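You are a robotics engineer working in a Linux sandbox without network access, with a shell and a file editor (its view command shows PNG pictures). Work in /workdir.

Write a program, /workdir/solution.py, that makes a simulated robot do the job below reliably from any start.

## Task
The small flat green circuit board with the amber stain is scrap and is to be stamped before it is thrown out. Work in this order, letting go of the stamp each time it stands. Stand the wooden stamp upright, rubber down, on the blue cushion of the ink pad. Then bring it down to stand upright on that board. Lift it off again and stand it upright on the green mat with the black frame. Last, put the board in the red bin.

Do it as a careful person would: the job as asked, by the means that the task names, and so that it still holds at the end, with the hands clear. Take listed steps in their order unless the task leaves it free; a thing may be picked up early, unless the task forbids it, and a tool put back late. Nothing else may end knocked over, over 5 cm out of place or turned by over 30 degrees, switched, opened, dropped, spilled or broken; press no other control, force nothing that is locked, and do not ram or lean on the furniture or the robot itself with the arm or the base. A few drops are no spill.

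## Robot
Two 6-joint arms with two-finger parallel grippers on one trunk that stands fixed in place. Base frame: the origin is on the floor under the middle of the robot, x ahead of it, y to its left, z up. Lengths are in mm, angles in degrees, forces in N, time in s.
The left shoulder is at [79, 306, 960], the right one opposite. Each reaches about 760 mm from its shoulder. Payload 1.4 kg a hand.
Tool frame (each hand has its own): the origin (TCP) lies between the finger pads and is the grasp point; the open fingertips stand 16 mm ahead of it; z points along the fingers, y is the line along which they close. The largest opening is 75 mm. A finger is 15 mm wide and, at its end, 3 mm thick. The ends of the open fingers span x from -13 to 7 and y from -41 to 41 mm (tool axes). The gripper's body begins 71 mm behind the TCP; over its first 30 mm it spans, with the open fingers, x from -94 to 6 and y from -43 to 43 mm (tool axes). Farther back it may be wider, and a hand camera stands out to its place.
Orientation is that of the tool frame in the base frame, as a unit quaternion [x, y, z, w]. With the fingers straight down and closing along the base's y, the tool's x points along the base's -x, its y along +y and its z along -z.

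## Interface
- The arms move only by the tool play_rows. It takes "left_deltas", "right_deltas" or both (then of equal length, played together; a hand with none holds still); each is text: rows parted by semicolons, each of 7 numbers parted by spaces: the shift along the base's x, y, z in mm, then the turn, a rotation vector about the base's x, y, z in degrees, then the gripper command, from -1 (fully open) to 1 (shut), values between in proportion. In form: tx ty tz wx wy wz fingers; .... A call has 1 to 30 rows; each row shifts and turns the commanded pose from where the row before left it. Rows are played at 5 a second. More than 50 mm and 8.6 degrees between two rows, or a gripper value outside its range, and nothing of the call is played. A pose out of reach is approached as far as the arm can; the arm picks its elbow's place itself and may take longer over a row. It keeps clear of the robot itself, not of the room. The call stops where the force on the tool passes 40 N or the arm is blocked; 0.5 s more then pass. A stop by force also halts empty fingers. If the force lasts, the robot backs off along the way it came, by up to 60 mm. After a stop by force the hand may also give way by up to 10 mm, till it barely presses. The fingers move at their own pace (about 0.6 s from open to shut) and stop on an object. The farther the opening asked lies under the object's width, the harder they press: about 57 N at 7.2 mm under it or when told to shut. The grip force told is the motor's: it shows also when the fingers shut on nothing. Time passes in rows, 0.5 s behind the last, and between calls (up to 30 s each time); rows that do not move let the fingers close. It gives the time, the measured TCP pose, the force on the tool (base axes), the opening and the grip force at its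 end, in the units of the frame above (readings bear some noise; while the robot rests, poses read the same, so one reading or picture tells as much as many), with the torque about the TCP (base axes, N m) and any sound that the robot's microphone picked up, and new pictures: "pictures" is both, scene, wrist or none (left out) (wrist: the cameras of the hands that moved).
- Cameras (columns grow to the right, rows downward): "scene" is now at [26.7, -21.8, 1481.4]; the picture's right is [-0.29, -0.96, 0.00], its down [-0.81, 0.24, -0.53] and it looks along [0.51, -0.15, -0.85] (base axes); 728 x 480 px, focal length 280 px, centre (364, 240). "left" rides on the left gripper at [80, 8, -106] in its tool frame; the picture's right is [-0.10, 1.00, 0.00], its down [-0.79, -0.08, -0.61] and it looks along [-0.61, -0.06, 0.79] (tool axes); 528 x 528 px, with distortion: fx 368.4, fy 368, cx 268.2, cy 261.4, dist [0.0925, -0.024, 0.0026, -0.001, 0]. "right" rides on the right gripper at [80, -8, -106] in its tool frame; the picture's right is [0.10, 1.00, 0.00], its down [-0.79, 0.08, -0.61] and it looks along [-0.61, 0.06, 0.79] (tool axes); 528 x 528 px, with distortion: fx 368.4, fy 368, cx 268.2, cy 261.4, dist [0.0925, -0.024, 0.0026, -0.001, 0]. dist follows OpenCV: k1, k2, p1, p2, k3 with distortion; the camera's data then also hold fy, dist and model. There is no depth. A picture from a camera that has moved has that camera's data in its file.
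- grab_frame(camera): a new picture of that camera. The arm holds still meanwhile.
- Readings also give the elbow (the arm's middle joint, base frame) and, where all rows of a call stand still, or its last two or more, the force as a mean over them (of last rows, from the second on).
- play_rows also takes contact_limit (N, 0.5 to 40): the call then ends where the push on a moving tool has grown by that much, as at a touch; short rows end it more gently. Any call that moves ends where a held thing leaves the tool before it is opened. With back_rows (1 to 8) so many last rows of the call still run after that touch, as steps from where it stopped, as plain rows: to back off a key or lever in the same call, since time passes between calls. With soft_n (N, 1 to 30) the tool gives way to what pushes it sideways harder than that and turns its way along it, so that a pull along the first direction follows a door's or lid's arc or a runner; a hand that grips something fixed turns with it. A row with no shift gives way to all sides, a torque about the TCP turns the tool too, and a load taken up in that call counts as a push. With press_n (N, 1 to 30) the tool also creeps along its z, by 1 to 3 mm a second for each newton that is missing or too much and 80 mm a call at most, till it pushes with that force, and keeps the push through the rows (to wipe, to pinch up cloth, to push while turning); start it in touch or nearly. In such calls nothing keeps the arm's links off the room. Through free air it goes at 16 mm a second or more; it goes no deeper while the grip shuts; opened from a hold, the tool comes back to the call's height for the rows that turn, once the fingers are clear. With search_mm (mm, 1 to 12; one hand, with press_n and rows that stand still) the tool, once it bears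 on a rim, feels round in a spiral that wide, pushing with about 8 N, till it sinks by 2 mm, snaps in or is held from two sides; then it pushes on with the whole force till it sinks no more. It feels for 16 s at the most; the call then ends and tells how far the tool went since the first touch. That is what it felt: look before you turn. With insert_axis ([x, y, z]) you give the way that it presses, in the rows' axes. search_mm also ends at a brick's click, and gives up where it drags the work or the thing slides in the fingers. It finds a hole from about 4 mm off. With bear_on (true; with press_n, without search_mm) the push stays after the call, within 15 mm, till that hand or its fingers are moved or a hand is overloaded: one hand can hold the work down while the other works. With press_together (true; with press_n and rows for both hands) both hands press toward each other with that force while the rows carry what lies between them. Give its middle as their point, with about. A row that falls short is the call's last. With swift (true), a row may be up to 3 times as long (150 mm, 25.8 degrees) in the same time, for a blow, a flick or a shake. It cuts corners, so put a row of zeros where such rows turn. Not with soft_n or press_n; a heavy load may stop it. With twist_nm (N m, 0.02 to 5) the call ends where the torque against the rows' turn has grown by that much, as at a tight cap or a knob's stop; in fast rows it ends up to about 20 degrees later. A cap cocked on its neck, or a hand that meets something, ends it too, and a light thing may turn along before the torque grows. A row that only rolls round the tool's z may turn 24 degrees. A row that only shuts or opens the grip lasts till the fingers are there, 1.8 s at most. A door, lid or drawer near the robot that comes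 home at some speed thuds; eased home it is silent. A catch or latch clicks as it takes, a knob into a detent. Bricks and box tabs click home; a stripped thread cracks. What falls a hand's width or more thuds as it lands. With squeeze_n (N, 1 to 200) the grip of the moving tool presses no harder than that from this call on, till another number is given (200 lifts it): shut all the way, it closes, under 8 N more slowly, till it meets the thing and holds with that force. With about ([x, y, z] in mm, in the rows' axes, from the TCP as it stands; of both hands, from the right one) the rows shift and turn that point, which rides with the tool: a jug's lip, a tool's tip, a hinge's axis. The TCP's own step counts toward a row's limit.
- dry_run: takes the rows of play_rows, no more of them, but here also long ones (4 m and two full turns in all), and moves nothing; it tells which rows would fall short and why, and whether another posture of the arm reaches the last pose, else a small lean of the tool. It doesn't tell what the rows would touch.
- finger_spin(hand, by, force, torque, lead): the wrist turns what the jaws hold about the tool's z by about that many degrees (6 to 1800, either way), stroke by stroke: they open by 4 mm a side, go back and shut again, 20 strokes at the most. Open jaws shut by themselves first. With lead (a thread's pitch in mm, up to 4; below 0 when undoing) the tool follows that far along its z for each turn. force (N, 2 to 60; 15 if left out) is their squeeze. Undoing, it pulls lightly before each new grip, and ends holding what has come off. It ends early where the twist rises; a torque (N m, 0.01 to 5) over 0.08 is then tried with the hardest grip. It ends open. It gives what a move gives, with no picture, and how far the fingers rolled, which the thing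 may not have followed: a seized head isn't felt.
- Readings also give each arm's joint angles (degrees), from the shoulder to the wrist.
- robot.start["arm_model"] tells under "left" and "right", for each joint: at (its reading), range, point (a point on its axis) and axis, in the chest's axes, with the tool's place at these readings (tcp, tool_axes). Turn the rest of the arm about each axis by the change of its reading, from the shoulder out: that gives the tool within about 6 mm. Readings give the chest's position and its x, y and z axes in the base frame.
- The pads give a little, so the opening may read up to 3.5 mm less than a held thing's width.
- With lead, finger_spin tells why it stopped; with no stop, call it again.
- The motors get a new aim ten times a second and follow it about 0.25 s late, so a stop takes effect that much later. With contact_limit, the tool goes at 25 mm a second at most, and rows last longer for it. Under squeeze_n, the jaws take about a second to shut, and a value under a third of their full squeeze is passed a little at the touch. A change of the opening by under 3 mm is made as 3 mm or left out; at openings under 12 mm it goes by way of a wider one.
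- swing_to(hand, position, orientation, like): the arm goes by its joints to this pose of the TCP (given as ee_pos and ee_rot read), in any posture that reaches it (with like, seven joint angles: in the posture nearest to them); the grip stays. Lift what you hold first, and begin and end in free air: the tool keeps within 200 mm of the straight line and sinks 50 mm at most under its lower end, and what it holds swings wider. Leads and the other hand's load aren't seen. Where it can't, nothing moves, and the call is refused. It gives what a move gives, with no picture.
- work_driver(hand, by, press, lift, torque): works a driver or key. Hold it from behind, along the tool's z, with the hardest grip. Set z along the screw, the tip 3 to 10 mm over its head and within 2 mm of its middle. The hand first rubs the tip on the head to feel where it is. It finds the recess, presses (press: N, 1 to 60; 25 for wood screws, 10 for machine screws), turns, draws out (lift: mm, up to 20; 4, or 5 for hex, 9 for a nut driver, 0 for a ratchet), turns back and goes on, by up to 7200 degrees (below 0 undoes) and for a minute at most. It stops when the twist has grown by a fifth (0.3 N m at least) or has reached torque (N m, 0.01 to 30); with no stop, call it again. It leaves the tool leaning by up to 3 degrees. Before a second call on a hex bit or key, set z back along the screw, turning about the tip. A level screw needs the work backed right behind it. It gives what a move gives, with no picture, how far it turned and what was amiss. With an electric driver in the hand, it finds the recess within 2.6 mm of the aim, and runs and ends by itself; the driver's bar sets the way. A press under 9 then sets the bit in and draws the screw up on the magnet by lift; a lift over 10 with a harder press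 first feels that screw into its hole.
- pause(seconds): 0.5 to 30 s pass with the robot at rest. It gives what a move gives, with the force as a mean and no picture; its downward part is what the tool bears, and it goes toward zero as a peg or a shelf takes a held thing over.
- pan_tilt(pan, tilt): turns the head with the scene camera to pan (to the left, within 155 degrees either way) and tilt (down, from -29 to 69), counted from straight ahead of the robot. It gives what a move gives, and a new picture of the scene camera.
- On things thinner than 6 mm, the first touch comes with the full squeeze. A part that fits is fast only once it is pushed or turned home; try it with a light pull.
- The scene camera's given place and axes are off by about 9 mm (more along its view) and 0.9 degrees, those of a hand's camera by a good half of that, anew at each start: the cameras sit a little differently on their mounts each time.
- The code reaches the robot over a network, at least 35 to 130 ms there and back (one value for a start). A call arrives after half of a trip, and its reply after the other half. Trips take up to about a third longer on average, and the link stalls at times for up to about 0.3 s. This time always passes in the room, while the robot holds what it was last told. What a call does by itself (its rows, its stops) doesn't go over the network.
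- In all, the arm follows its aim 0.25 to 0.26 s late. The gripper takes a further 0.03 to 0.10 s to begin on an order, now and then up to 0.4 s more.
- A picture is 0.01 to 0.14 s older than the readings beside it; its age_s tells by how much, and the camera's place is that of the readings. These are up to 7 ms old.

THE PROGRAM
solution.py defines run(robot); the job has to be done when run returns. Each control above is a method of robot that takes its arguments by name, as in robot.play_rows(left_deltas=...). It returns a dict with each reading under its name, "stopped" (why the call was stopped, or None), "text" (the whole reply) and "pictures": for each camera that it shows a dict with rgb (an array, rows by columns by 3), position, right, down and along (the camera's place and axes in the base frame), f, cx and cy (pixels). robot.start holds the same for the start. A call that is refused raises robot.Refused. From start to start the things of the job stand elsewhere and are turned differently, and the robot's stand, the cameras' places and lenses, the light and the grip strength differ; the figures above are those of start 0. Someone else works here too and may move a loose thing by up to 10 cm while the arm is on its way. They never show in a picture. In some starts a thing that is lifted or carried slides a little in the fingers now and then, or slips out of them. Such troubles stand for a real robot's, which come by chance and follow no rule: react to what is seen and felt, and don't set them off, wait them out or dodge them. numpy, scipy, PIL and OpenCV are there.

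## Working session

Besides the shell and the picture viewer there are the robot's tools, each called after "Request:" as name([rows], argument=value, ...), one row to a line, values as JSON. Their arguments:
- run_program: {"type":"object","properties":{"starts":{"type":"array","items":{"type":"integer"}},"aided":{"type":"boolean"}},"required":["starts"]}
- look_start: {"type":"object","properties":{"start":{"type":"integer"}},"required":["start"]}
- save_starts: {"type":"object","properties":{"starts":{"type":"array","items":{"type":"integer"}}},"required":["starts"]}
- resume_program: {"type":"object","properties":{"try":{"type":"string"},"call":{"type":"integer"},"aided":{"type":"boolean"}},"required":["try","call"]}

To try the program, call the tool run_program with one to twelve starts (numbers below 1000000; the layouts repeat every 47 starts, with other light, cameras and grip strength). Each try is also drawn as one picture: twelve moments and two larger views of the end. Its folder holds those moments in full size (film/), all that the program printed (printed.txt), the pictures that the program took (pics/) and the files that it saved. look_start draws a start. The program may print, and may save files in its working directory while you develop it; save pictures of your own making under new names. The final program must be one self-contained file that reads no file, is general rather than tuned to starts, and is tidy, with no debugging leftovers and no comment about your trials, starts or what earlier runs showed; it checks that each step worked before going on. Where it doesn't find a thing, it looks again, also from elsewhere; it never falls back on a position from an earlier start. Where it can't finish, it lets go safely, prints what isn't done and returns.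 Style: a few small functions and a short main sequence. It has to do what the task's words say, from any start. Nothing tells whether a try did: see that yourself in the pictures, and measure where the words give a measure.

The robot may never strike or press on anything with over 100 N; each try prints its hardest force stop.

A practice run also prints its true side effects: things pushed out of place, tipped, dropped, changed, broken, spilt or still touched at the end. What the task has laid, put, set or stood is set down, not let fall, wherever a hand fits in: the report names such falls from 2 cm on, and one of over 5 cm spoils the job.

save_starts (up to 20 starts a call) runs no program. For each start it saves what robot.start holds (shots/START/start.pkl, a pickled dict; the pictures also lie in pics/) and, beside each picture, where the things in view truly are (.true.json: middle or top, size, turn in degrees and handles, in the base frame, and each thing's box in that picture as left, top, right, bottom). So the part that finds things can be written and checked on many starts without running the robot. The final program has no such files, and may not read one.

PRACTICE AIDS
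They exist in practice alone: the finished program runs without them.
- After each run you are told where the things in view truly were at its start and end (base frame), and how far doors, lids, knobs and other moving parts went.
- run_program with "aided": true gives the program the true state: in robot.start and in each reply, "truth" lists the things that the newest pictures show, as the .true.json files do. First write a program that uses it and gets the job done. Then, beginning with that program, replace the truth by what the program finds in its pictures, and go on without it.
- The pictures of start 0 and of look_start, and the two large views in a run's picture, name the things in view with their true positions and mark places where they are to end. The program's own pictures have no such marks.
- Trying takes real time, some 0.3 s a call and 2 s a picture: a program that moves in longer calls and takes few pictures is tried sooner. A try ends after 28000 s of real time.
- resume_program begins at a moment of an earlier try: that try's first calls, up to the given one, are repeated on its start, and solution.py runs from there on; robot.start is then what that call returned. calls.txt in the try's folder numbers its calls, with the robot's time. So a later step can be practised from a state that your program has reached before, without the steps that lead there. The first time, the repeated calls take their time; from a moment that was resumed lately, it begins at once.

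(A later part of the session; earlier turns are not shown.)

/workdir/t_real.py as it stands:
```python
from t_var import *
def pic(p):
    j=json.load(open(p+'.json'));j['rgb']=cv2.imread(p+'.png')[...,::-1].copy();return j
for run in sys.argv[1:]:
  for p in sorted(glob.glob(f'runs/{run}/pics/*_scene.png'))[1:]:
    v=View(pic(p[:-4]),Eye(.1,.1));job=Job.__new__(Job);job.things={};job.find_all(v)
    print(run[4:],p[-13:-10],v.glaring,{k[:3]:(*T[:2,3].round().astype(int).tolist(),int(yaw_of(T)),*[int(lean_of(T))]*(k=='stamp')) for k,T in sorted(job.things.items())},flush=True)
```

Request:
run_program(starts=[4022,4023,4024,4025,4026,4027,4028,4029,4031,4032,4033])

```text
start 4022: the program ran to its end; ended at 340 s after 222 calls; force stops 0; side effects: none; picture: runs/061_start4022/film.png
truly, at the start (base frame, mm): rubber stamp middle [361.0, 204.0, 924.0], turned -126.0 degrees; ink pad top [522.0, 118.0, 899.0], turned -13.0 degrees; freshly soldered board middle [487.0, -137.0, 887.0], turned 180.0 degrees; cleaning jig middle [690.0, -100.0, 889.0], turned -90.0 degrees; red reject bin top [505.0, -292.0, 888.0], turned -90.0 degrees; red reject bin middle [505.0, -294.0, 907.0], turned -90.0 degrees; route card middle [620.0, 350.0, 886.0], turned -90.0 degrees; ink pad middle [530.0, 153.0, 893.0], turned -13.0 degrees; hexagon socket middle [655.0, -431.0, 916.0], turned to 0.0 degrees (shut 0.0, open 360.0); grey screw dish middle [660.0, -330.0, 892.0], turned -90.0 degrees; driver spindle middle [655.0, -455.0, 916.0], slid to -0.0 (shut 0.0, open 8.0); antistatic brush middle [640.0, 174.0, 902.0], turned -80.0 degrees; amber standoff driver middle [673.0, -570.0, 913.0], turned -180.0 degrees
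truly, at the end (base frame, mm): rubber stamp middle [703.0, -94.0, 927.0], turned -180.0 degrees; ink pad top [522.0, 118.0, 899.0], turned -13.0 degrees; freshly soldered board middle [510.0, -293.0, 924.0], turned -90.0 degrees; cleaning jig middle [690.0, -100.0, 889.0], turned -90.0 degrees; red reject bin middle [514.0, -291.0, 907.0], turned -90.0 degrees
truly, parts that move: hexagon socket turns from 0 (shut) to 360 (open) degrees: 0 at the start, 0 to 0 on the way, 0 at the end; driver spindle slides from 0 (shut) to 8 (open) mm: -0 at the start, -0 to -0 on the way, -0 at the end; bowl feeder switch turns from -12 (shut) to 12 (open) degrees: -12 at the start, -12 to -12 on the way, -12 at the end; feed rate dial turns from -45 (shut) to 45 (open) degrees: -45 at the start, -45 to -45 on the way, -45 at the end; conveyor main switch turns from -45 (shut) to 45 (open) degrees: 45 at the start, 45 to 45 on the way, 45 at the end; green send button slides from 0 (shut) to 4 (open) mm: -0 at the start, -0 to -0 on the way, -0 at the end; red stop button slides from 0 (shut) to 4 (open) mm: -0 at the start, -0 to -0 on the way, -0 at the end; blue return button slides from 0 (shut) to 4 (open) mm: -0 at the start, -0 to -0 on the way, -0 at the end
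Done.

start 4023: the program ran to its end; ended at 317 s after 224 calls; force stops 0; side effects: none; picture: runs/061_start4023/film.png
truly, at the start (base frame, mm): rubber stamp middle [370.0, 182.0, 924.0], turned 116.0 degrees; ink pad top [563.0, 56.0, 899.0], turned 85.0 degrees; freshly soldered board middle [526.0, -179.0, 887.0], turned -69.0 degrees; cleaning jig middle [690.0, -200.0, 889.0], turned -90.0 degrees; red reject bin top [408.0, -471.0, 888.0], turned -179.0 degrees; red reject bin middle [407.0, -471.0, 907.0], turned -179.0 degrees; route card middle [620.0, 250.0, 886.0], turned -90.0 degrees; ink pad middle [527.0, 59.0, 893.0], turned 85.0 degrees; steel screw middle [636.0, -445.0, 891.0], turned -41.0 degrees; steel screw middle [637.0, -409.0, 891.0], turned -53.0 degrees; hexagon socket middle [655.0, -531.0, 916.0], turned to 0.0 degrees (shut 0.0, open 360.0); driver spindle middle [655.0, -555.0, 916.0], slid to -0.0 (shut 0.0, open 8.0); steel screw middle [657.0, -445.0, 891.0], turned -17.0 degrees
truly, at the end (base frame, mm): rubber stamp middle [699.0, -201.0, 927.0], turned 89.0 degrees; ink pad top [563.0, 56.0, 899.0], turned 85.0 degrees; freshly soldered board middle [419.0, -464.0, 927.0], turned -178.0 degrees; cleaning jig middle [690.0, -200.0, 889.0], turned -90.0 degrees; red reject bin middle [420.0, -486.0, 907.0], turned -179.0 degrees
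truly, parts that move: hexagon socket turns from 0 (shut) to 360 (open) degrees: 0 at the start, 0 to 0 on the way, 0 at the end; driver spindle slides from 0 (shut) to 8 (open) mm: -0 at the start, -0 to -0 on the way, -0 at the end; conveyor main switch turns from -45 (shut) to 45 (open) degrees: 45 at the start, 45 to 45 on the way, 45 at the end; green send button slides from 0 (shut) to 4 (open) mm: -0 at the start, -0 to -0 on the way, -0 at the end; red stop button slides from 0 (shut) to 4 (open) mm: -0 at the start, -0 to -0 on the way, -0 at the end; bowl feeder switch turns from -12 (shut) to 12 (open) degrees: -12 at the start, -12 to -12 on the way, -12 at the end; blue return button slides from 0 (shut) to 4 (open) mm: -0 at the start, -0 to -0 on the way, -0 at the end; feed rate dial turns from -45 (shut) to 45 (open) degrees: -44.9 at the start, -44.9 to -44.9 on the way, -44.9 at the end
Done.

start 4024: the program ran to its end; ended at 350 s after 232 calls; force stops 0; side effects: none; picture: runs/061_start4024/film.png
truly, at the start (base frame, mm): rubber stamp middle [540.0, 328.0, 924.0], turned -112.0 degrees; ink pad top [528.0, 62.0, 899.0], turned 57.0 degrees; freshly soldered board middle [456.0, -83.0, 887.0], turned 168.0 degrees; cleaning jig middle [690.0, -150.0, 889.0], turned -90.0 degrees; red reject bin top [488.0, -437.0, 888.0], turned -88.0 degrees; red reject bin middle [488.0, -438.0, 907.0], turned -88.0 degrees; route card middle [620.0, 300.0, 886.0], turned -90.0 degrees; grey screw dish middle [660.0, -380.0, 892.0], turned -90.0 degrees; ink pad middle [498.0, 82.0, 893.0], turned 57.0 degrees; hexagon socket middle [655.0, -481.0, 916.0], turned to 0.0 degrees (shut 0.0, open 360.0); driver spindle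 middle [655.0, -505.0, 916.0], slid to -0.0 (shut 0.0, open 8.0); antistatic brush middle [640.0, 118.0, 902.0], turned -80.0 degrees; amber standoff driver middle [673.0, -620.0, 913.0], turned -180.0 degrees
truly, at the end (base frame, mm): rubber stamp middle [696.0, -147.0, 927.0], turned 94.0 degrees; ink pad top [528.0, 62.0, 899.0], turned 57.0 degrees; freshly soldered board middle [491.0, -426.0, 924.0], turned 92.0 degrees; cleaning jig middle [690.0, -150.0, 889.0], turned -90.0 degrees; red reject bin middle [493.0, -439.0, 907.0], turned -88.0 degrees
truly, parts that move: hexagon socket turns from 0 (shut) to 360 (open) degrees: 0 at the start, 0 to 0 on the way, 0 at the end; driver spindle slides from 0 (shut) to 8 (open) mm: -0 at the start, -0 to -0 on the way, -0 at the end; feed rate dial turns from -45 (shut) to 45 (open) degrees: -45 at the start, -45 to -45 on the way, -45 at the end; bowl feeder switch turns from -12 (shut) to 12 (open) degrees: -12 at the start, -12 to -12 on the way, -12 at the end; blue return button slides from 0 (shut) to 4 (open) mm: -0 at the start, -0 to -0 on the way, -0 at the end; conveyor main switch turns from -45 (shut) to 45 (open) degrees: 45 at the start, 45 to 45 on the way, 45 at the end; red stop button slides from 0 (shut) to 4 (open) mm: -0 at the start, -0 to -0 on the way, -0 at the end; green send button slides from 0 (shut) to 4 (open) mm: -0 at the start, -0 to -0 on the way, -0 at the end
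Setback: the board is not where it was.
Done.

start 4025: the program ran to its end; ended at 322 s after 203 calls; force stops 0; side effects: none; picture: runs/061_start4025/film.png
truly, at the start (base frame, mm): rubber stamp middle [496.0, 276.0, 924.0], turned 104.0 degrees; ink pad top [392.0, 148.0, 899.0], turned -172.0 degrees; freshly soldered board middle [486.0, -52.0, 887.0], turned -169.0 degrees; cleaning jig middle [690.0, -50.0, 889.0], turned -90.0 degrees; red reject bin top [475.0, -211.0, 888.0], turned -90.0 degrees; red reject bin middle [475.0, -213.0, 907.0], turned -90.0 degrees; ink pad middle [397.0, 112.0, 893.0], turned -172.0 degrees; route card middle [620.0, 400.0, 886.0], turned -90.0 degrees; antistatic brush middle [585.0, 180.0, 902.0], turned -80.0 degrees; hexagon socket middle [655.0, -381.0, 916.0], turned to 0.0 degrees (shut 0.0, open 360.0); driver spindle middle [655.0, -405.0, 916.0], slid to -0.0 (shut 0.0, open 8.0); grey screw dish middle [660.0, -280.0, 892.0], turned -90.0 degrees; amber standoff driver middle [673.0, -520.0, 913.0], turned -180.0 degrees
truly, at the end (base frame, mm): rubber stamp middle [696.0, -48.0, 927.0], turned 3.0 degrees; ink pad top [392.0, 148.0, 899.0], turned -172.0 degrees; freshly soldered board middle [484.0, -204.0, 924.0], turned -92.0 degrees; cleaning jig middle [690.0, -50.0, 889.0], turned -90.0 degrees; red reject bin top [488.0, -201.0, 888.0], turned -91.0 degrees
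truly, parts that move: hexagon socket turns from 0 (shut) to 360 (open) degrees: 0 at the start, 0 to 0 on the way, 0 at the end; driver spindle slides from 0 (shut) to 8 (open) mm: -0 at the start, -0 to -0 on the way, -0 at the end; conveyor main switch turns from -45 (shut) to 45 (open) degrees: 45 at the start, 45 to 45 on the way, 45 at the end; bowl feeder switch turns from -12 (shut) to 12 (open) degrees: -12 at the start, -12 to -12 on the way, -12 at the end; green send button slides from 0 (shut) to 4 (open) mm: -0 at the start, -0 to -0 on the way, -0 at the end; feed rate dial turns from -45 (shut) to 45 (open) degrees: -45 at the start, -45 to -45 on the way, -45 at the end; red stop button slides from 0 (shut) to 4 (open) mm: -0 at the start, -0 to -0 on the way, -0 at the end; blue return button slides from 0 (shut) to 4 (open) mm: -0 at the start, -0 to -0 on the way, -0 at the end
Done.

start 4026: the program ran to its end; ended at 313 s after 206 calls; force stops 0; side effects: none; picture: runs/061_start4026/film.png
truly, at the start (base frame, mm): rubber stamp middle [410.0, 223.0, 924.0], turned -160.0 degrees; ink pad top [513.0, -9.0, 899.0], turned 138.0 degrees; freshly soldered board middle [464.0, -200.0, 887.0], turned 2.0 degrees; cleaning jig middle [690.0, -200.0, 889.0], turned -90.0 degrees; red reject bin top [480.0, -502.0, 888.0], turned -122.0 degrees; red reject bin middle [479.0, -503.0, 907.0], turned -122.0 degrees; route card middle [620.0, 250.0, 886.0], turned -90.0 degrees; grey screw dish middle [660.0, -430.0, 892.0], turned -90.0 degrees; hexagon socket middle [655.0, -531.0, 916.0], turned to 0.0 degrees (shut 0.0, open 360.0); driver spindle middle [655.0, -555.0, 916.0], slid to -0.0 (shut 0.0, open 8.0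); ink pad middle [489.0, -36.0, 893.0], turned 138.0 degrees
truly, at the end (base frame, mm): rubber stamp middle [703.0, -194.0, 927.0], turned -176.0 degrees; ink pad top [513.0, -9.0, 899.0], turned 138.0 degrees; freshly soldered board middle [492.0, -502.0, 924.0], turned 58.0 degrees; cleaning jig middle [690.0, -200.0, 889.0], turned -90.0 degrees; red reject bin middle [496.0, -502.0, 907.0], turned -122.0 degrees
truly, parts that move: hexagon socket turns from 0 (shut) to 360 (open) degrees: 0 at the start, 0 to 0 on the way, 0 at the end; driver spindle slides from 0 (shut) to 8 (open) mm: -0 at the start, -0 to -0 on the way, -0 at the end; feed rate dial turns from -45 (shut) to 45 (open) degrees: -45 at the start, -45 to -45 on the way, -45 at the end; conveyor main switch turns from -45 (shut) to 45 (open) degrees: 45 at the start, 45 to 45 on the way, 45 at the end; green send button slides from 0 (shut) to 4 (open) mm: -0 at the start, -0 to -0 on the way, -0 at the end; bowl feeder switch turns from -12 (shut) to 12 (open) degrees: -12 at the start, -12 to -12 on the way, -12 at the end; red stop button slides from 0 (shut) to 4 (open) mm: -0 at the start, -0 to -0 on the way, -0 at the end; blue return button slides from 0 (shut) to 4 (open) mm: -0 at the start, -0 to -0 on the way, -0 at the end
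Done.

start 4027: the program ran to its end; ended at 319 s after 198 calls; force stops 0; side effects: none; picture: runs/061_start4027/film.png
truly, at the start (base frame, mm): rubber stamp middle [504.0, 318.0, 924.0], turned -179.0 degrees; ink pad top [411.0, 219.0, 899.0], turned -167.0 degrees; freshly soldered board middle [388.0, 20.0, 887.0], turned -173.0 degrees; cleaning jig middle [690.0, 0.0, 889.0], turned -90.0 degrees; red reject bin top [396.0, -245.0, 888.0], turned -170.0 degrees; red reject bin middle [395.0, -245.0, 907.0], turned -170.0 degrees; ink pad middle [419.0, 184.0, 893.0], turned -167.0 degrees; antistatic brush middle [580.0, 230.0, 902.0], turned -80.0 degrees; route card middle [620.0, 450.0, 886.0], turned -90.0 degrees; driver spindle middle [655.0, -355.0, 916.0], slid to -0.0 (shut 0.0, open 8.0); hexagon socket middle [655.0, -331.0, 916.0], turned to 0.0 degrees (shut 0.0, open 360.0); amber standoff driver middle [673.0, -470.0, 913.0], turned -180.0 degrees; grey screw dish middle [660.0, -230.0, 892.0], turned -90.0 degrees; flux cleaner pot middle [700.0, 210.0, 918.0], turned -90.0 degrees
truly, at the end (base frame, mm): rubber stamp middle [692.0, 2.0, 927.0], turned 180.0 degrees; ink pad top [411.0, 219.0, 899.0], turned -168.0 degrees; freshly soldered board middle [408.0, -241.0, 924.0], turned -171.0 degrees; cleaning jig middle [690.0, 0.0, 889.0], turned -90.0 degrees; red reject bin middle [410.0, -246.0, 907.0], turned -173.0 degrees; ink pad middle [419.0, 184.0, 893.0], turned -168.0 degrees
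truly, parts that move: driver spindle slides from 0 (shut) to 8 (open) mm: -0 at the start, -0 to -0 on the way, -0 at the end; hexagon socket turns from 0 (shut) to 360 (open) degrees: 0 at the start, 0 to 0 on the way, 0 at the end; conveyor main switch turns from -45 (shut) to 45 (open) degrees: 45 at the start, 45 to 45 on the way, 45 at the end; green send button slides from 0 (shut) to 4 (open) mm: -0 at the start, -0 to -0 on the way, -0 at the end; bowl feeder switch turns from -12 (shut) to 12 (open) degrees: -12 at the start, -12 to -12 on the way, -12 at the end; red stop button slides from 0 (shut) to 4 (open) mm: -0 at the start, -0 to -0 on the way, -0 at the end; feed rate dial turns from -45 (shut) to 45 (open) degrees: -45 at the start, -45 to -45 on the way, -45 at the end; blue return button slides from 0 (shut) to 4 (open) mm: -0 at the start, -0 to -0 on the way, -0 at the end
Done.

start 4028: the program ran to its end; ended at 336 s after 222 calls; force stops 0; side effects: none; picture: runs/061_start4028/film.png
truly, at the start (base frame, mm): rubber stamp middle [349.0, 239.0, 924.0], turned 163.0 degrees; ink pad top [526.0, 192.0, 899.0], turned 74.0 degrees; freshly soldered board middle [477.0, -1.0, 887.0], turned -116.0 degrees; cleaning jig middle [690.0, -100.0, 889.0], turned -90.0 degrees; red reject bin top [419.0, -205.0, 888.0], turned -113.0 degrees; red reject bin middle [418.0, -206.0, 907.0], turned -113.0 degrees; ink pad middle [491.0, 202.0, 893.0], turned 74.0 degrees; route card middle [620.0, 350.0, 886.0], turned -90.0 degrees; hexagon socket middle [655.0, -431.0, 916.0], turned to 0.0 degrees (shut 0.0, open 360.0); grey screw dish middle [660.0, -330.0, 892.0], turned -90.0 degrees; driver spindle middle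 [655.0, -455.0, 916.0], slid to -0.0 (shut 0.0, open 8.0); antistatic brush middle [640.0, 192.0, 902.0], turned -80.0 degrees; amber standoff driver middle [673.0, -570.0, 913.0], turned -180.0 degrees
truly, at the end (base frame, mm): rubber stamp middle [680.0, -107.0, 927.0], turned 89.0 degrees; ink pad top [526.0, 192.0, 899.0], turned 74.0 degrees; freshly soldered board middle [421.0, -205.0, 924.0], turned -114.0 degrees; cleaning jig middle [690.0, -100.0, 889.0], turned -90.0 degrees; red reject bin top [426.0, -203.0, 888.0], turned -114.0 degrees
truly, parts that move: hexagon socket turns from 0 (shut) to 360 (open) degrees: 0 at the start, 0 to 0 on the way, 0 at the end; driver spindle slides from 0 (shut) to 8 (open) mm: -0 at the start, -0 to -0 on the way, -0 at the end; feed rate dial turns from -45 (shut) to 45 (open) degrees: -45 at the start, -45 to -45 on the way, -45 at the end; conveyor main switch turns from -45 (shut) to 45 (open) degrees: 45 at the start, 45 to 45 on the way, 45 at the end; green send button slides from 0 (shut) to 4 (open) mm: -0 at the start, -0 to -0 on the way, -0 at the end; red stop button slides from 0 (shut) to 4 (open) mm: -0 at the start, -0 to -0 on the way, -0 at the end; blue return button slides from 0 (shut) to 4 (open) mm: -0 at the start, -0 to -0 on the way, -0 at the end; bowl feeder switch turns from -12 (shut) to 12 (open) degrees: -12 at the start, -12 to -12 on the way, -12 at the end
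Done.

start 4029: the program ran to its end; ended at 277 s after 192 calls; force stops 0; side effects: none; picture: runs/061_start4029/film.png
truly, at the start (base frame, mm): rubber stamp middle [513.0, 185.0, 924.0], turned 34.0 degrees; ink pad top [535.0, -37.0, 899.0], turned -21.0 degrees; freshly soldered board middle [477.0, -156.0, 887.0], turned -1.0 degrees; cleaning jig middle [740.0, -250.0, 889.0], turned -90.0 degrees; red reject bin top [486.0, -313.0, 888.0], turned 151.0 degrees; red reject bin middle [485.0, -312.0, 907.0], turned 151.0 degrees; ink pad middle [548.0, -3.0, 893.0], turned -21.0 degrees; route card middle [670.0, 200.0, 886.0], turned -90.0 degrees; grey screw dish middle [710.0, -480.0, 892.0], turned -90.0 degrees
truly, at the end (base frame, mm): rubber stamp middle [757.0, -251.0, 927.0], turned -18.0 degrees; ink pad top [535.0, -37.0, 899.0], turned -21.0 degrees; freshly soldered board middle [495.0, -321.0, 925.0], turned -28.0 degrees; cleaning jig middle [740.0, -250.0, 889.0], turned -90.0 degrees; red reject bin middle [491.0, -327.0, 907.0], turned 149.0 degrees
truly, parts that move: feed rate dial turns from -45 (shut) to 45 (open) degrees: -45 at the start, -45 to -45 on the way, -45 at the end; bowl feeder switch turns from -12 (shut) to 12 (open) degrees: -12 at the start, -12 to -12 on the way, -12 at the end; conveyor main switch turns from -45 (shut) to 45 (open) degrees: 45 at the start, 45 to 45 on the way, 45 at the end; red stop button slides from 0 (shut) to 4 (open) mm: -0 at the start, -0 to -0 on the way, -0 at the end; blue return button slides from 0 (shut) to 4 (open) mm: -0 at the start, -0 to -0 on the way, -0 at the end; green send button slides from 0 (shut) to 4 (open) mm: -0 at the start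, -0 to -0 on the way, -0 at the end; hexagon socket turns from 0 (shut) to 360 (open) degrees: 0 at the start, 0 to 0 on the way, 0 at the end; driver spindle slides from 0 (shut) to 8 (open) mm: -0 at the start, -0 to -0 on the way, -0 at the end
Done.

start 4031: the program ran to its end; ended at 337 s after 223 calls; force stops 0; side effects: none; picture: runs/061_start4031/film.png
truly, at the start (base frame, mm): rubber stamp middle [541.0, 259.0, 924.0], turned 154.0 degrees; ink pad top [428.0, 98.0, 899.0], turned 5.0 degrees; freshly soldered board middle [505.0, -88.0, 887.0], turned 75.0 degrees; cleaning jig middle [690.0, -100.0, 889.0], turned -90.0 degrees; red reject bin top [513.0, -362.0, 888.0], turned 106.0 degrees; red reject bin middle [513.0, -361.0, 907.0], turned 106.0 degrees; ink pad middle [425.0, 134.0, 893.0], turned 5.0 degrees; route card middle [620.0, 350.0, 886.0], turned -90.0 degrees; hexagon socket middle [655.0, -431.0, 916.0], turned to 0.0 degrees (shut 0.0, open 360.0); grey screw dish middle [660.0, -330.0, 892.0], turned -90.0 degrees; driver spindle middle [655.0, -455.0, 916.0], slid to -0.0 (shut 0.0, open 8.0); amber standoff driver middle [673.0, -570.0, 913.0], turned -180.0 degrees; antistatic brush middle [640.0, 104.0, 902.0], turned -80.0 degrees
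truly, at the end (base frame, mm): rubber stamp middle [701.0, -95.0, 927.0], turned -91.0 degrees; ink pad top [429.0, 98.0, 899.0], turned 6.0 degrees; freshly soldered board middle [531.0, -369.0, 924.0], turned 105.0 degrees; cleaning jig middle [690.0, -100.0, 889.0], turned -90.0 degrees; red reject bin middle [535.0, -370.0, 907.0], turned 105.0 degrees
truly, parts that move: hexagon socket turns from 0 (shut) to 360 (open) degrees: 0 at the start, 0 to 0 on the way, 0 at the end; driver spindle slides from 0 (shut) to 8 (open) mm: -0 at the start, -0 to -0 on the way, -0 at the end; conveyor main switch turns from -45 (shut) to 45 (open) degrees: 45 at the start, 45 to 45 on the way, 45 at the end; green send button slides from 0 (shut) to 4 (open) mm: -0 at the start, -0 to -0 on the way, -0 at the end; red stop button slides from 0 (shut) to 4 (open) mm: -0 at the start, -0 to -0 on the way, -0 at the end; blue return button slides from 0 (shut) to 4 (open) mm: -0 at the start, -0 to -0 on the way, -0 at the end; bowl feeder switch turns from -12 (shut) to 12 (open) degrees: -12 at the start, -12 to -12 on the way, -12 at the end; feed rate dial turns from -45 (shut) to 45 (open) degrees: -45 at the start, -45 to -45 on the way, -45 at the end
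Done.

start 4032: the program ran to its end; ended at 325 s after 223 calls; force stops 0; side effects: none; picture: runs/061_start4032/film.png
truly, at the start (base frame, mm): rubber stamp middle [402.0, 206.0, 924.0], turned -157.0 degrees; ink pad top [444.0, 86.0, 899.0], turned 129.0 degrees; freshly soldered board middle [396.0, -112.0, 887.0], turned 1.0 degrees; cleaning jig middle [690.0, -200.0, 889.0], turned -90.0 degrees; red reject bin top [473.0, -392.0, 888.0], turned -27.0 degrees; red reject bin middle [474.0, -393.0, 907.0], turned -27.0 degrees; route card middle [620.0, 250.0, 886.0], turned -90.0 degrees; ink pad middle [416.0, 63.0, 893.0], turned 129.0 degrees; grey screw dish middle [660.0, -430.0, 892.0], turned -90.0 degrees; antistatic brush middle [640.0, 111.0, 902.0], turned -80.0 degrees; hexagon socket middle [655.0, -531.0, 916.0], turned to 0.0 degrees (shut 0.0, open 360.0); driver spindle middle [655.0, -555.0, 916.0], slid to -0.0 (shut 0.0, open 8.0)
truly, at the end (base frame, mm): rubber stamp middle [695.0, -195.0, 927.0], turned -180.0 degrees; ink pad top [444.0, 86.0, 899.0], turned 129.0 degrees; freshly soldered board middle [474.0, -398.0, 923.0], turned -29.0 degrees; cleaning jig middle [690.0, -200.0, 889.0], turned -90.0 degrees; red reject bin middle [483.0, -404.0, 907.0], turned -29.0 degrees
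truly, parts that move: hexagon socket turns from 0 (shut) to 360 (open) degrees: 0 at the start, 0 to 0 on the way, 0 at the end; driver spindle slides from 0 (shut) to 8 (open) mm: -0 at the start, -0 to -0 on the way, -0 at the end; conveyor main switch turns from -45 (shut) to 45 (open) degrees: 45 at the start, 45 to 45 on the way, 45 at the end; red stop button slides from 0 (shut) to 4 (open) mm: -0 at the start, -0 to -0 on the way, -0 at the end; green send button slides from 0 (shut) to 4 (open) mm: -0 at the start, -0 to -0 on the way, -0 at the end; blue return button slides from 0 (shut) to 4 (open) mm: -0 at the start, -0 to -0 on the way, -0 at the end; bowl feeder switch turns from -12 (shut) to 12 (open) degrees: -12 at the start, -12 to -12 on the way, -12 at the end; feed rate dial turns from -45 (shut) to 45 (open) degrees: -45 at the start, -45 to -45 on the way, -45 at the end
Setback: the stamp is not where it was.
Done.

start 4033: the program ran to its end; ended at 285 s after 186 calls; force stops 0; side effects: none; picture: runs/061_start4033/film.png
truly, at the start (base frame, mm): rubber stamp middle [519.0, 233.0, 924.0], turned 128.0 degrees; ink pad top [445.0, 120.0, 899.0], turned 99.0 degrees; freshly soldered board middle [438.0, -47.0, 887.0], turned -165.0 degrees; cleaning jig middle [690.0, -100.0, 889.0], turned -90.0 degrees; red reject bin top [500.0, -231.0, 888.0], turned 170.0 degrees; ink pad middle [409.0, 114.0, 893.0], turned 99.0 degrees; red reject bin middle [499.0, -231.0, 907.0], turned 170.0 degrees; route card middle [620.0, 350.0, 886.0], turned -90.0 degrees; antistatic brush middle [640.0, 160.0, 902.0], turned -80.0 degrees; hexagon socket middle [655.0, -431.0, 916.0], turned to 0.0 degrees (shut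 0.0, open 360.0); grey screw dish middle [660.0, -330.0, 892.0], turned -90.0 degrees; driver spindle middle [655.0, -455.0, 916.0], slid to -0.0 (shut 0.0, open 8.0); amber standoff driver middle [673.0, -570.0, 913.0], turned -180.0 degrees
truly, at the end (base frame, mm): rubber stamp middle [689.0, -91.0, 927.0], turned 4.0 degrees; ink pad top [445.0, 120.0, 899.0], turned 99.0 degrees; freshly soldered board middle [510.0, -228.0, 925.0], turned 168.0 degrees; cleaning jig middle [690.0, -100.0, 889.0], turned -90.0 degrees; red reject bin middle [511.0, -239.0, 907.0], turned 169.0 degrees
truly, parts that move: hexagon socket turns from 0 (shut) to 360 (open) degrees: 0 at the start, 0 to 0 on the way, 0 at the end; driver spindle slides from 0 (shut) to 8 (open) mm: -0 at the start, -0 to -0 on the way, -0 at the end; feed rate dial turns from -45 (shut) to 45 (open) degrees: -45 at the start, -45 to -45 on the way, -45 at the end; conveyor main switch turns from -45 (shut) to 45 (open) degrees: 45 at the start, 45 to 45 on the way, 45 at the end; green send button slides from 0 (shut) to 4 (open) mm: -0 at the start, -0 to -0 on the way, -0 at the end; red stop button slides from 0 (shut) to 4 (open) mm: -0 at the start, -0 to -0 on the way, -0 at the end; blue return button slides from 0 (shut) to 4 (open) mm: -0 at the start, -0 to -0 on the way, -0 at the end; bowl feeder switch turns from -12 (shut) to 12 (open) degrees: -12 at the start, -12 to -12 on the way, -12 at the end
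Done.
```

```bash
cd /workdir && export OMP_NUM_THREADS=1 OPENBLAS_NUM_THREADS=1 && python t_check.py 061; python t_real.py 061_start4024 2>&1 | cut -c1-160 | tail -9;  python t_real.py 061_start4032 2>&1 | cut -c1-160 | head -12
```

```text
runs/061_start4022 ['bench', 'cushion 13', 'board 26', 'mat 7'] Done.
runs/061_start4023 ['bench', 'cushion 9', 'board 27', 'mat 36'] Done.
runs/061_start4024 ['bench', 'cushion 4', 'board 31', 'mat 34'] Setback: the board is not where it was. | Done.
runs/061_start4025 ['bench', 'cushion 14', 'board 31', 'mat 17'] Done.
runs/061_start4026 ['bench', 'cushion 15', 'board 33', 'mat 14'] Done.
runs/061_start4027 ['bench', 'cushion 14', 'board 35', 'mat 21'] Done.
runs/061_start4028 ['bench', 'cushion 5', 'board 28', 'mat 22'] Done.
runs/061_start4029 ['bench', 'cushion 14', 'board 31', 'mat -2'] Done.
runs/061_start4031 ['bench', 'cushion 13', 'board 30', 'mat 27'] Done.
runs/061_start4032 ['bench', 'cushion 16', 'board 32', 'mat 18'] Setback: the stamp is not where it was. | Done.
runs/061_start4033 ['bench', 'cushion 8', 'board 32', 'mat 17'] Done.
start4024 154 False {'bin': (484, -417, -86), 'boa': (447, -71, 169), 'cus': (513, 74, 57), 'mat': (680, -133, 90), 'sta': (682, -129, 92, 0)}
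start4024 155 False {'bin': (484, -418, -86), 'boa': (447, -71, 169), 'cus': (513, 74, 57), 'mat': (680, -133, 90), 'sta': (682, -129, 93, 0)}
start4024 156 False {'bin': (484, -418, -86), 'boa': (447, -71, 169), 'cus': (513, 74, 57), 'mat': (680, -133, 91), 'sta': (682, -129, 92, 0)}
start4024 176 False {'bin': (484, -418, -86), 'boa': (459, -151, -8), 'cus': (513, 74, 57), 'mat': (680, -133, 91), 'sta': (682, -129, 92, 0)}
start4024 177 False {'bin': (484, -418, -86), 'boa': (459, -151, -8), 'cus': (513, 74, 57), 'mat': (680, -133, 91), 'sta': (682, -129, 95, 0)}
start4024 231 False {'bin': (484, -418, -87), 'boa': (355, -181, 136), 'cus': (513, 74, 57), 'mat': (680, -133, 90), 'sta': (682, -129, 92, 0)}
start4024 237 False {'bin': (484, -418, -87), 'boa': (418, -222, 62), 'cus': (513, 74, 57), 'mat': (680, -133, 91), 'sta': (682, -129, 92, 0)}
start4024 264 False {'bin': (489, -418, -87), 'boa': (534, -438, 86), 'cus': (513, 74, 57), 'mat': (680, -133, 91), 'sta': (682, -129, 95, 0)}
start4024 265 False {'bin': (489, -418, -87), 'boa': (533, -438, 86), 'cus': (513, 74, 57), 'mat': (680, -133, 91), 'sta': (682, -129, 92, 0)}
start4032 007 False {'bin': (467, -395, -26), 'boa': (392, -113, 0), 'cus': (442, 87, 128), 'mat': (691, -202, 89), 'sta': (401, 209, 23, 0)}
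start4032 022 False {'bin': (467, -395, -26), 'boa': (392, -113, 0), 'cus': (442, 87, 128), 'mat': (691, -202, 89), 'sta': (401, 209, 23, 0)}
start4032 023 False {'bin': (467, -395, -26), 'boa': (392, -113, 0), 'cus': (442, 87, 128), 'mat': (691, -202, 89), 'sta': (401, 209, 23, 0)}
start4032 072 False {'bin': (467, -395, -26), 'boa': (392, -113, 0), 'cus': (442, 86, 127), 'mat': (691, -202, 89), 'sta': (444, 83, 128, 0)}
start4032 073 False {'bin': (467, -395, -26), 'boa': (392, -113, 0), 'cus': (442, 86, 127), 'mat': (691, -202, 89), 'sta': (444, 83, 128, 0)}
start4032 124 False {'bin': (467, -395, -26), 'boa': (392, -113, 0), 'cus': (442, 87, 128), 'mat': (691, -202, 89), 'sta': (398, -111, 0, 0)}
start4032 125 False {'bin': (467, -395, -26), 'boa': (392, -113, 0), 'cus': (442, 87, 128), 'mat': (691, -202, 89), 'sta': (398, -111, 0, 0)}
start4032 145 False {'bin': (467, -395, -26), 'boa': (392, -113, 0), 'cus': (442, 87, 128), 'mat': (691, -202, 89), 'sta': (398, -111, 0, 0)}
start4032 185 False {'bin': (467, -395, -26), 'boa': (392, -113, 0), 'cus': (442, 87, 128), 'mat': (691, -202, 89), 'sta': (695, -198, -1, 0)}
start4032 186 False {'bin': (467, -395, -26), 'boa': (392, -113, 0), 'cus': (442, 87, 128), 'mat': (691, -202, 89), 'sta': (695, -198, -1, 0)}
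start4032 187 False {'bin': (467, -395, -26), 'boa': (392, -113, 0), 'cus': (442, 87, 128), 'mat': (691, -202, 89), 'sta': (695, -198, -1, 0)}
start4032 223 False {'bin': (467, -395, -26), 'boa': (356, -115, 0), 'cus': (442, 87, 128), 'mat': (691, -202, 89), 'sta': (695, -198, 0, 0)}
```

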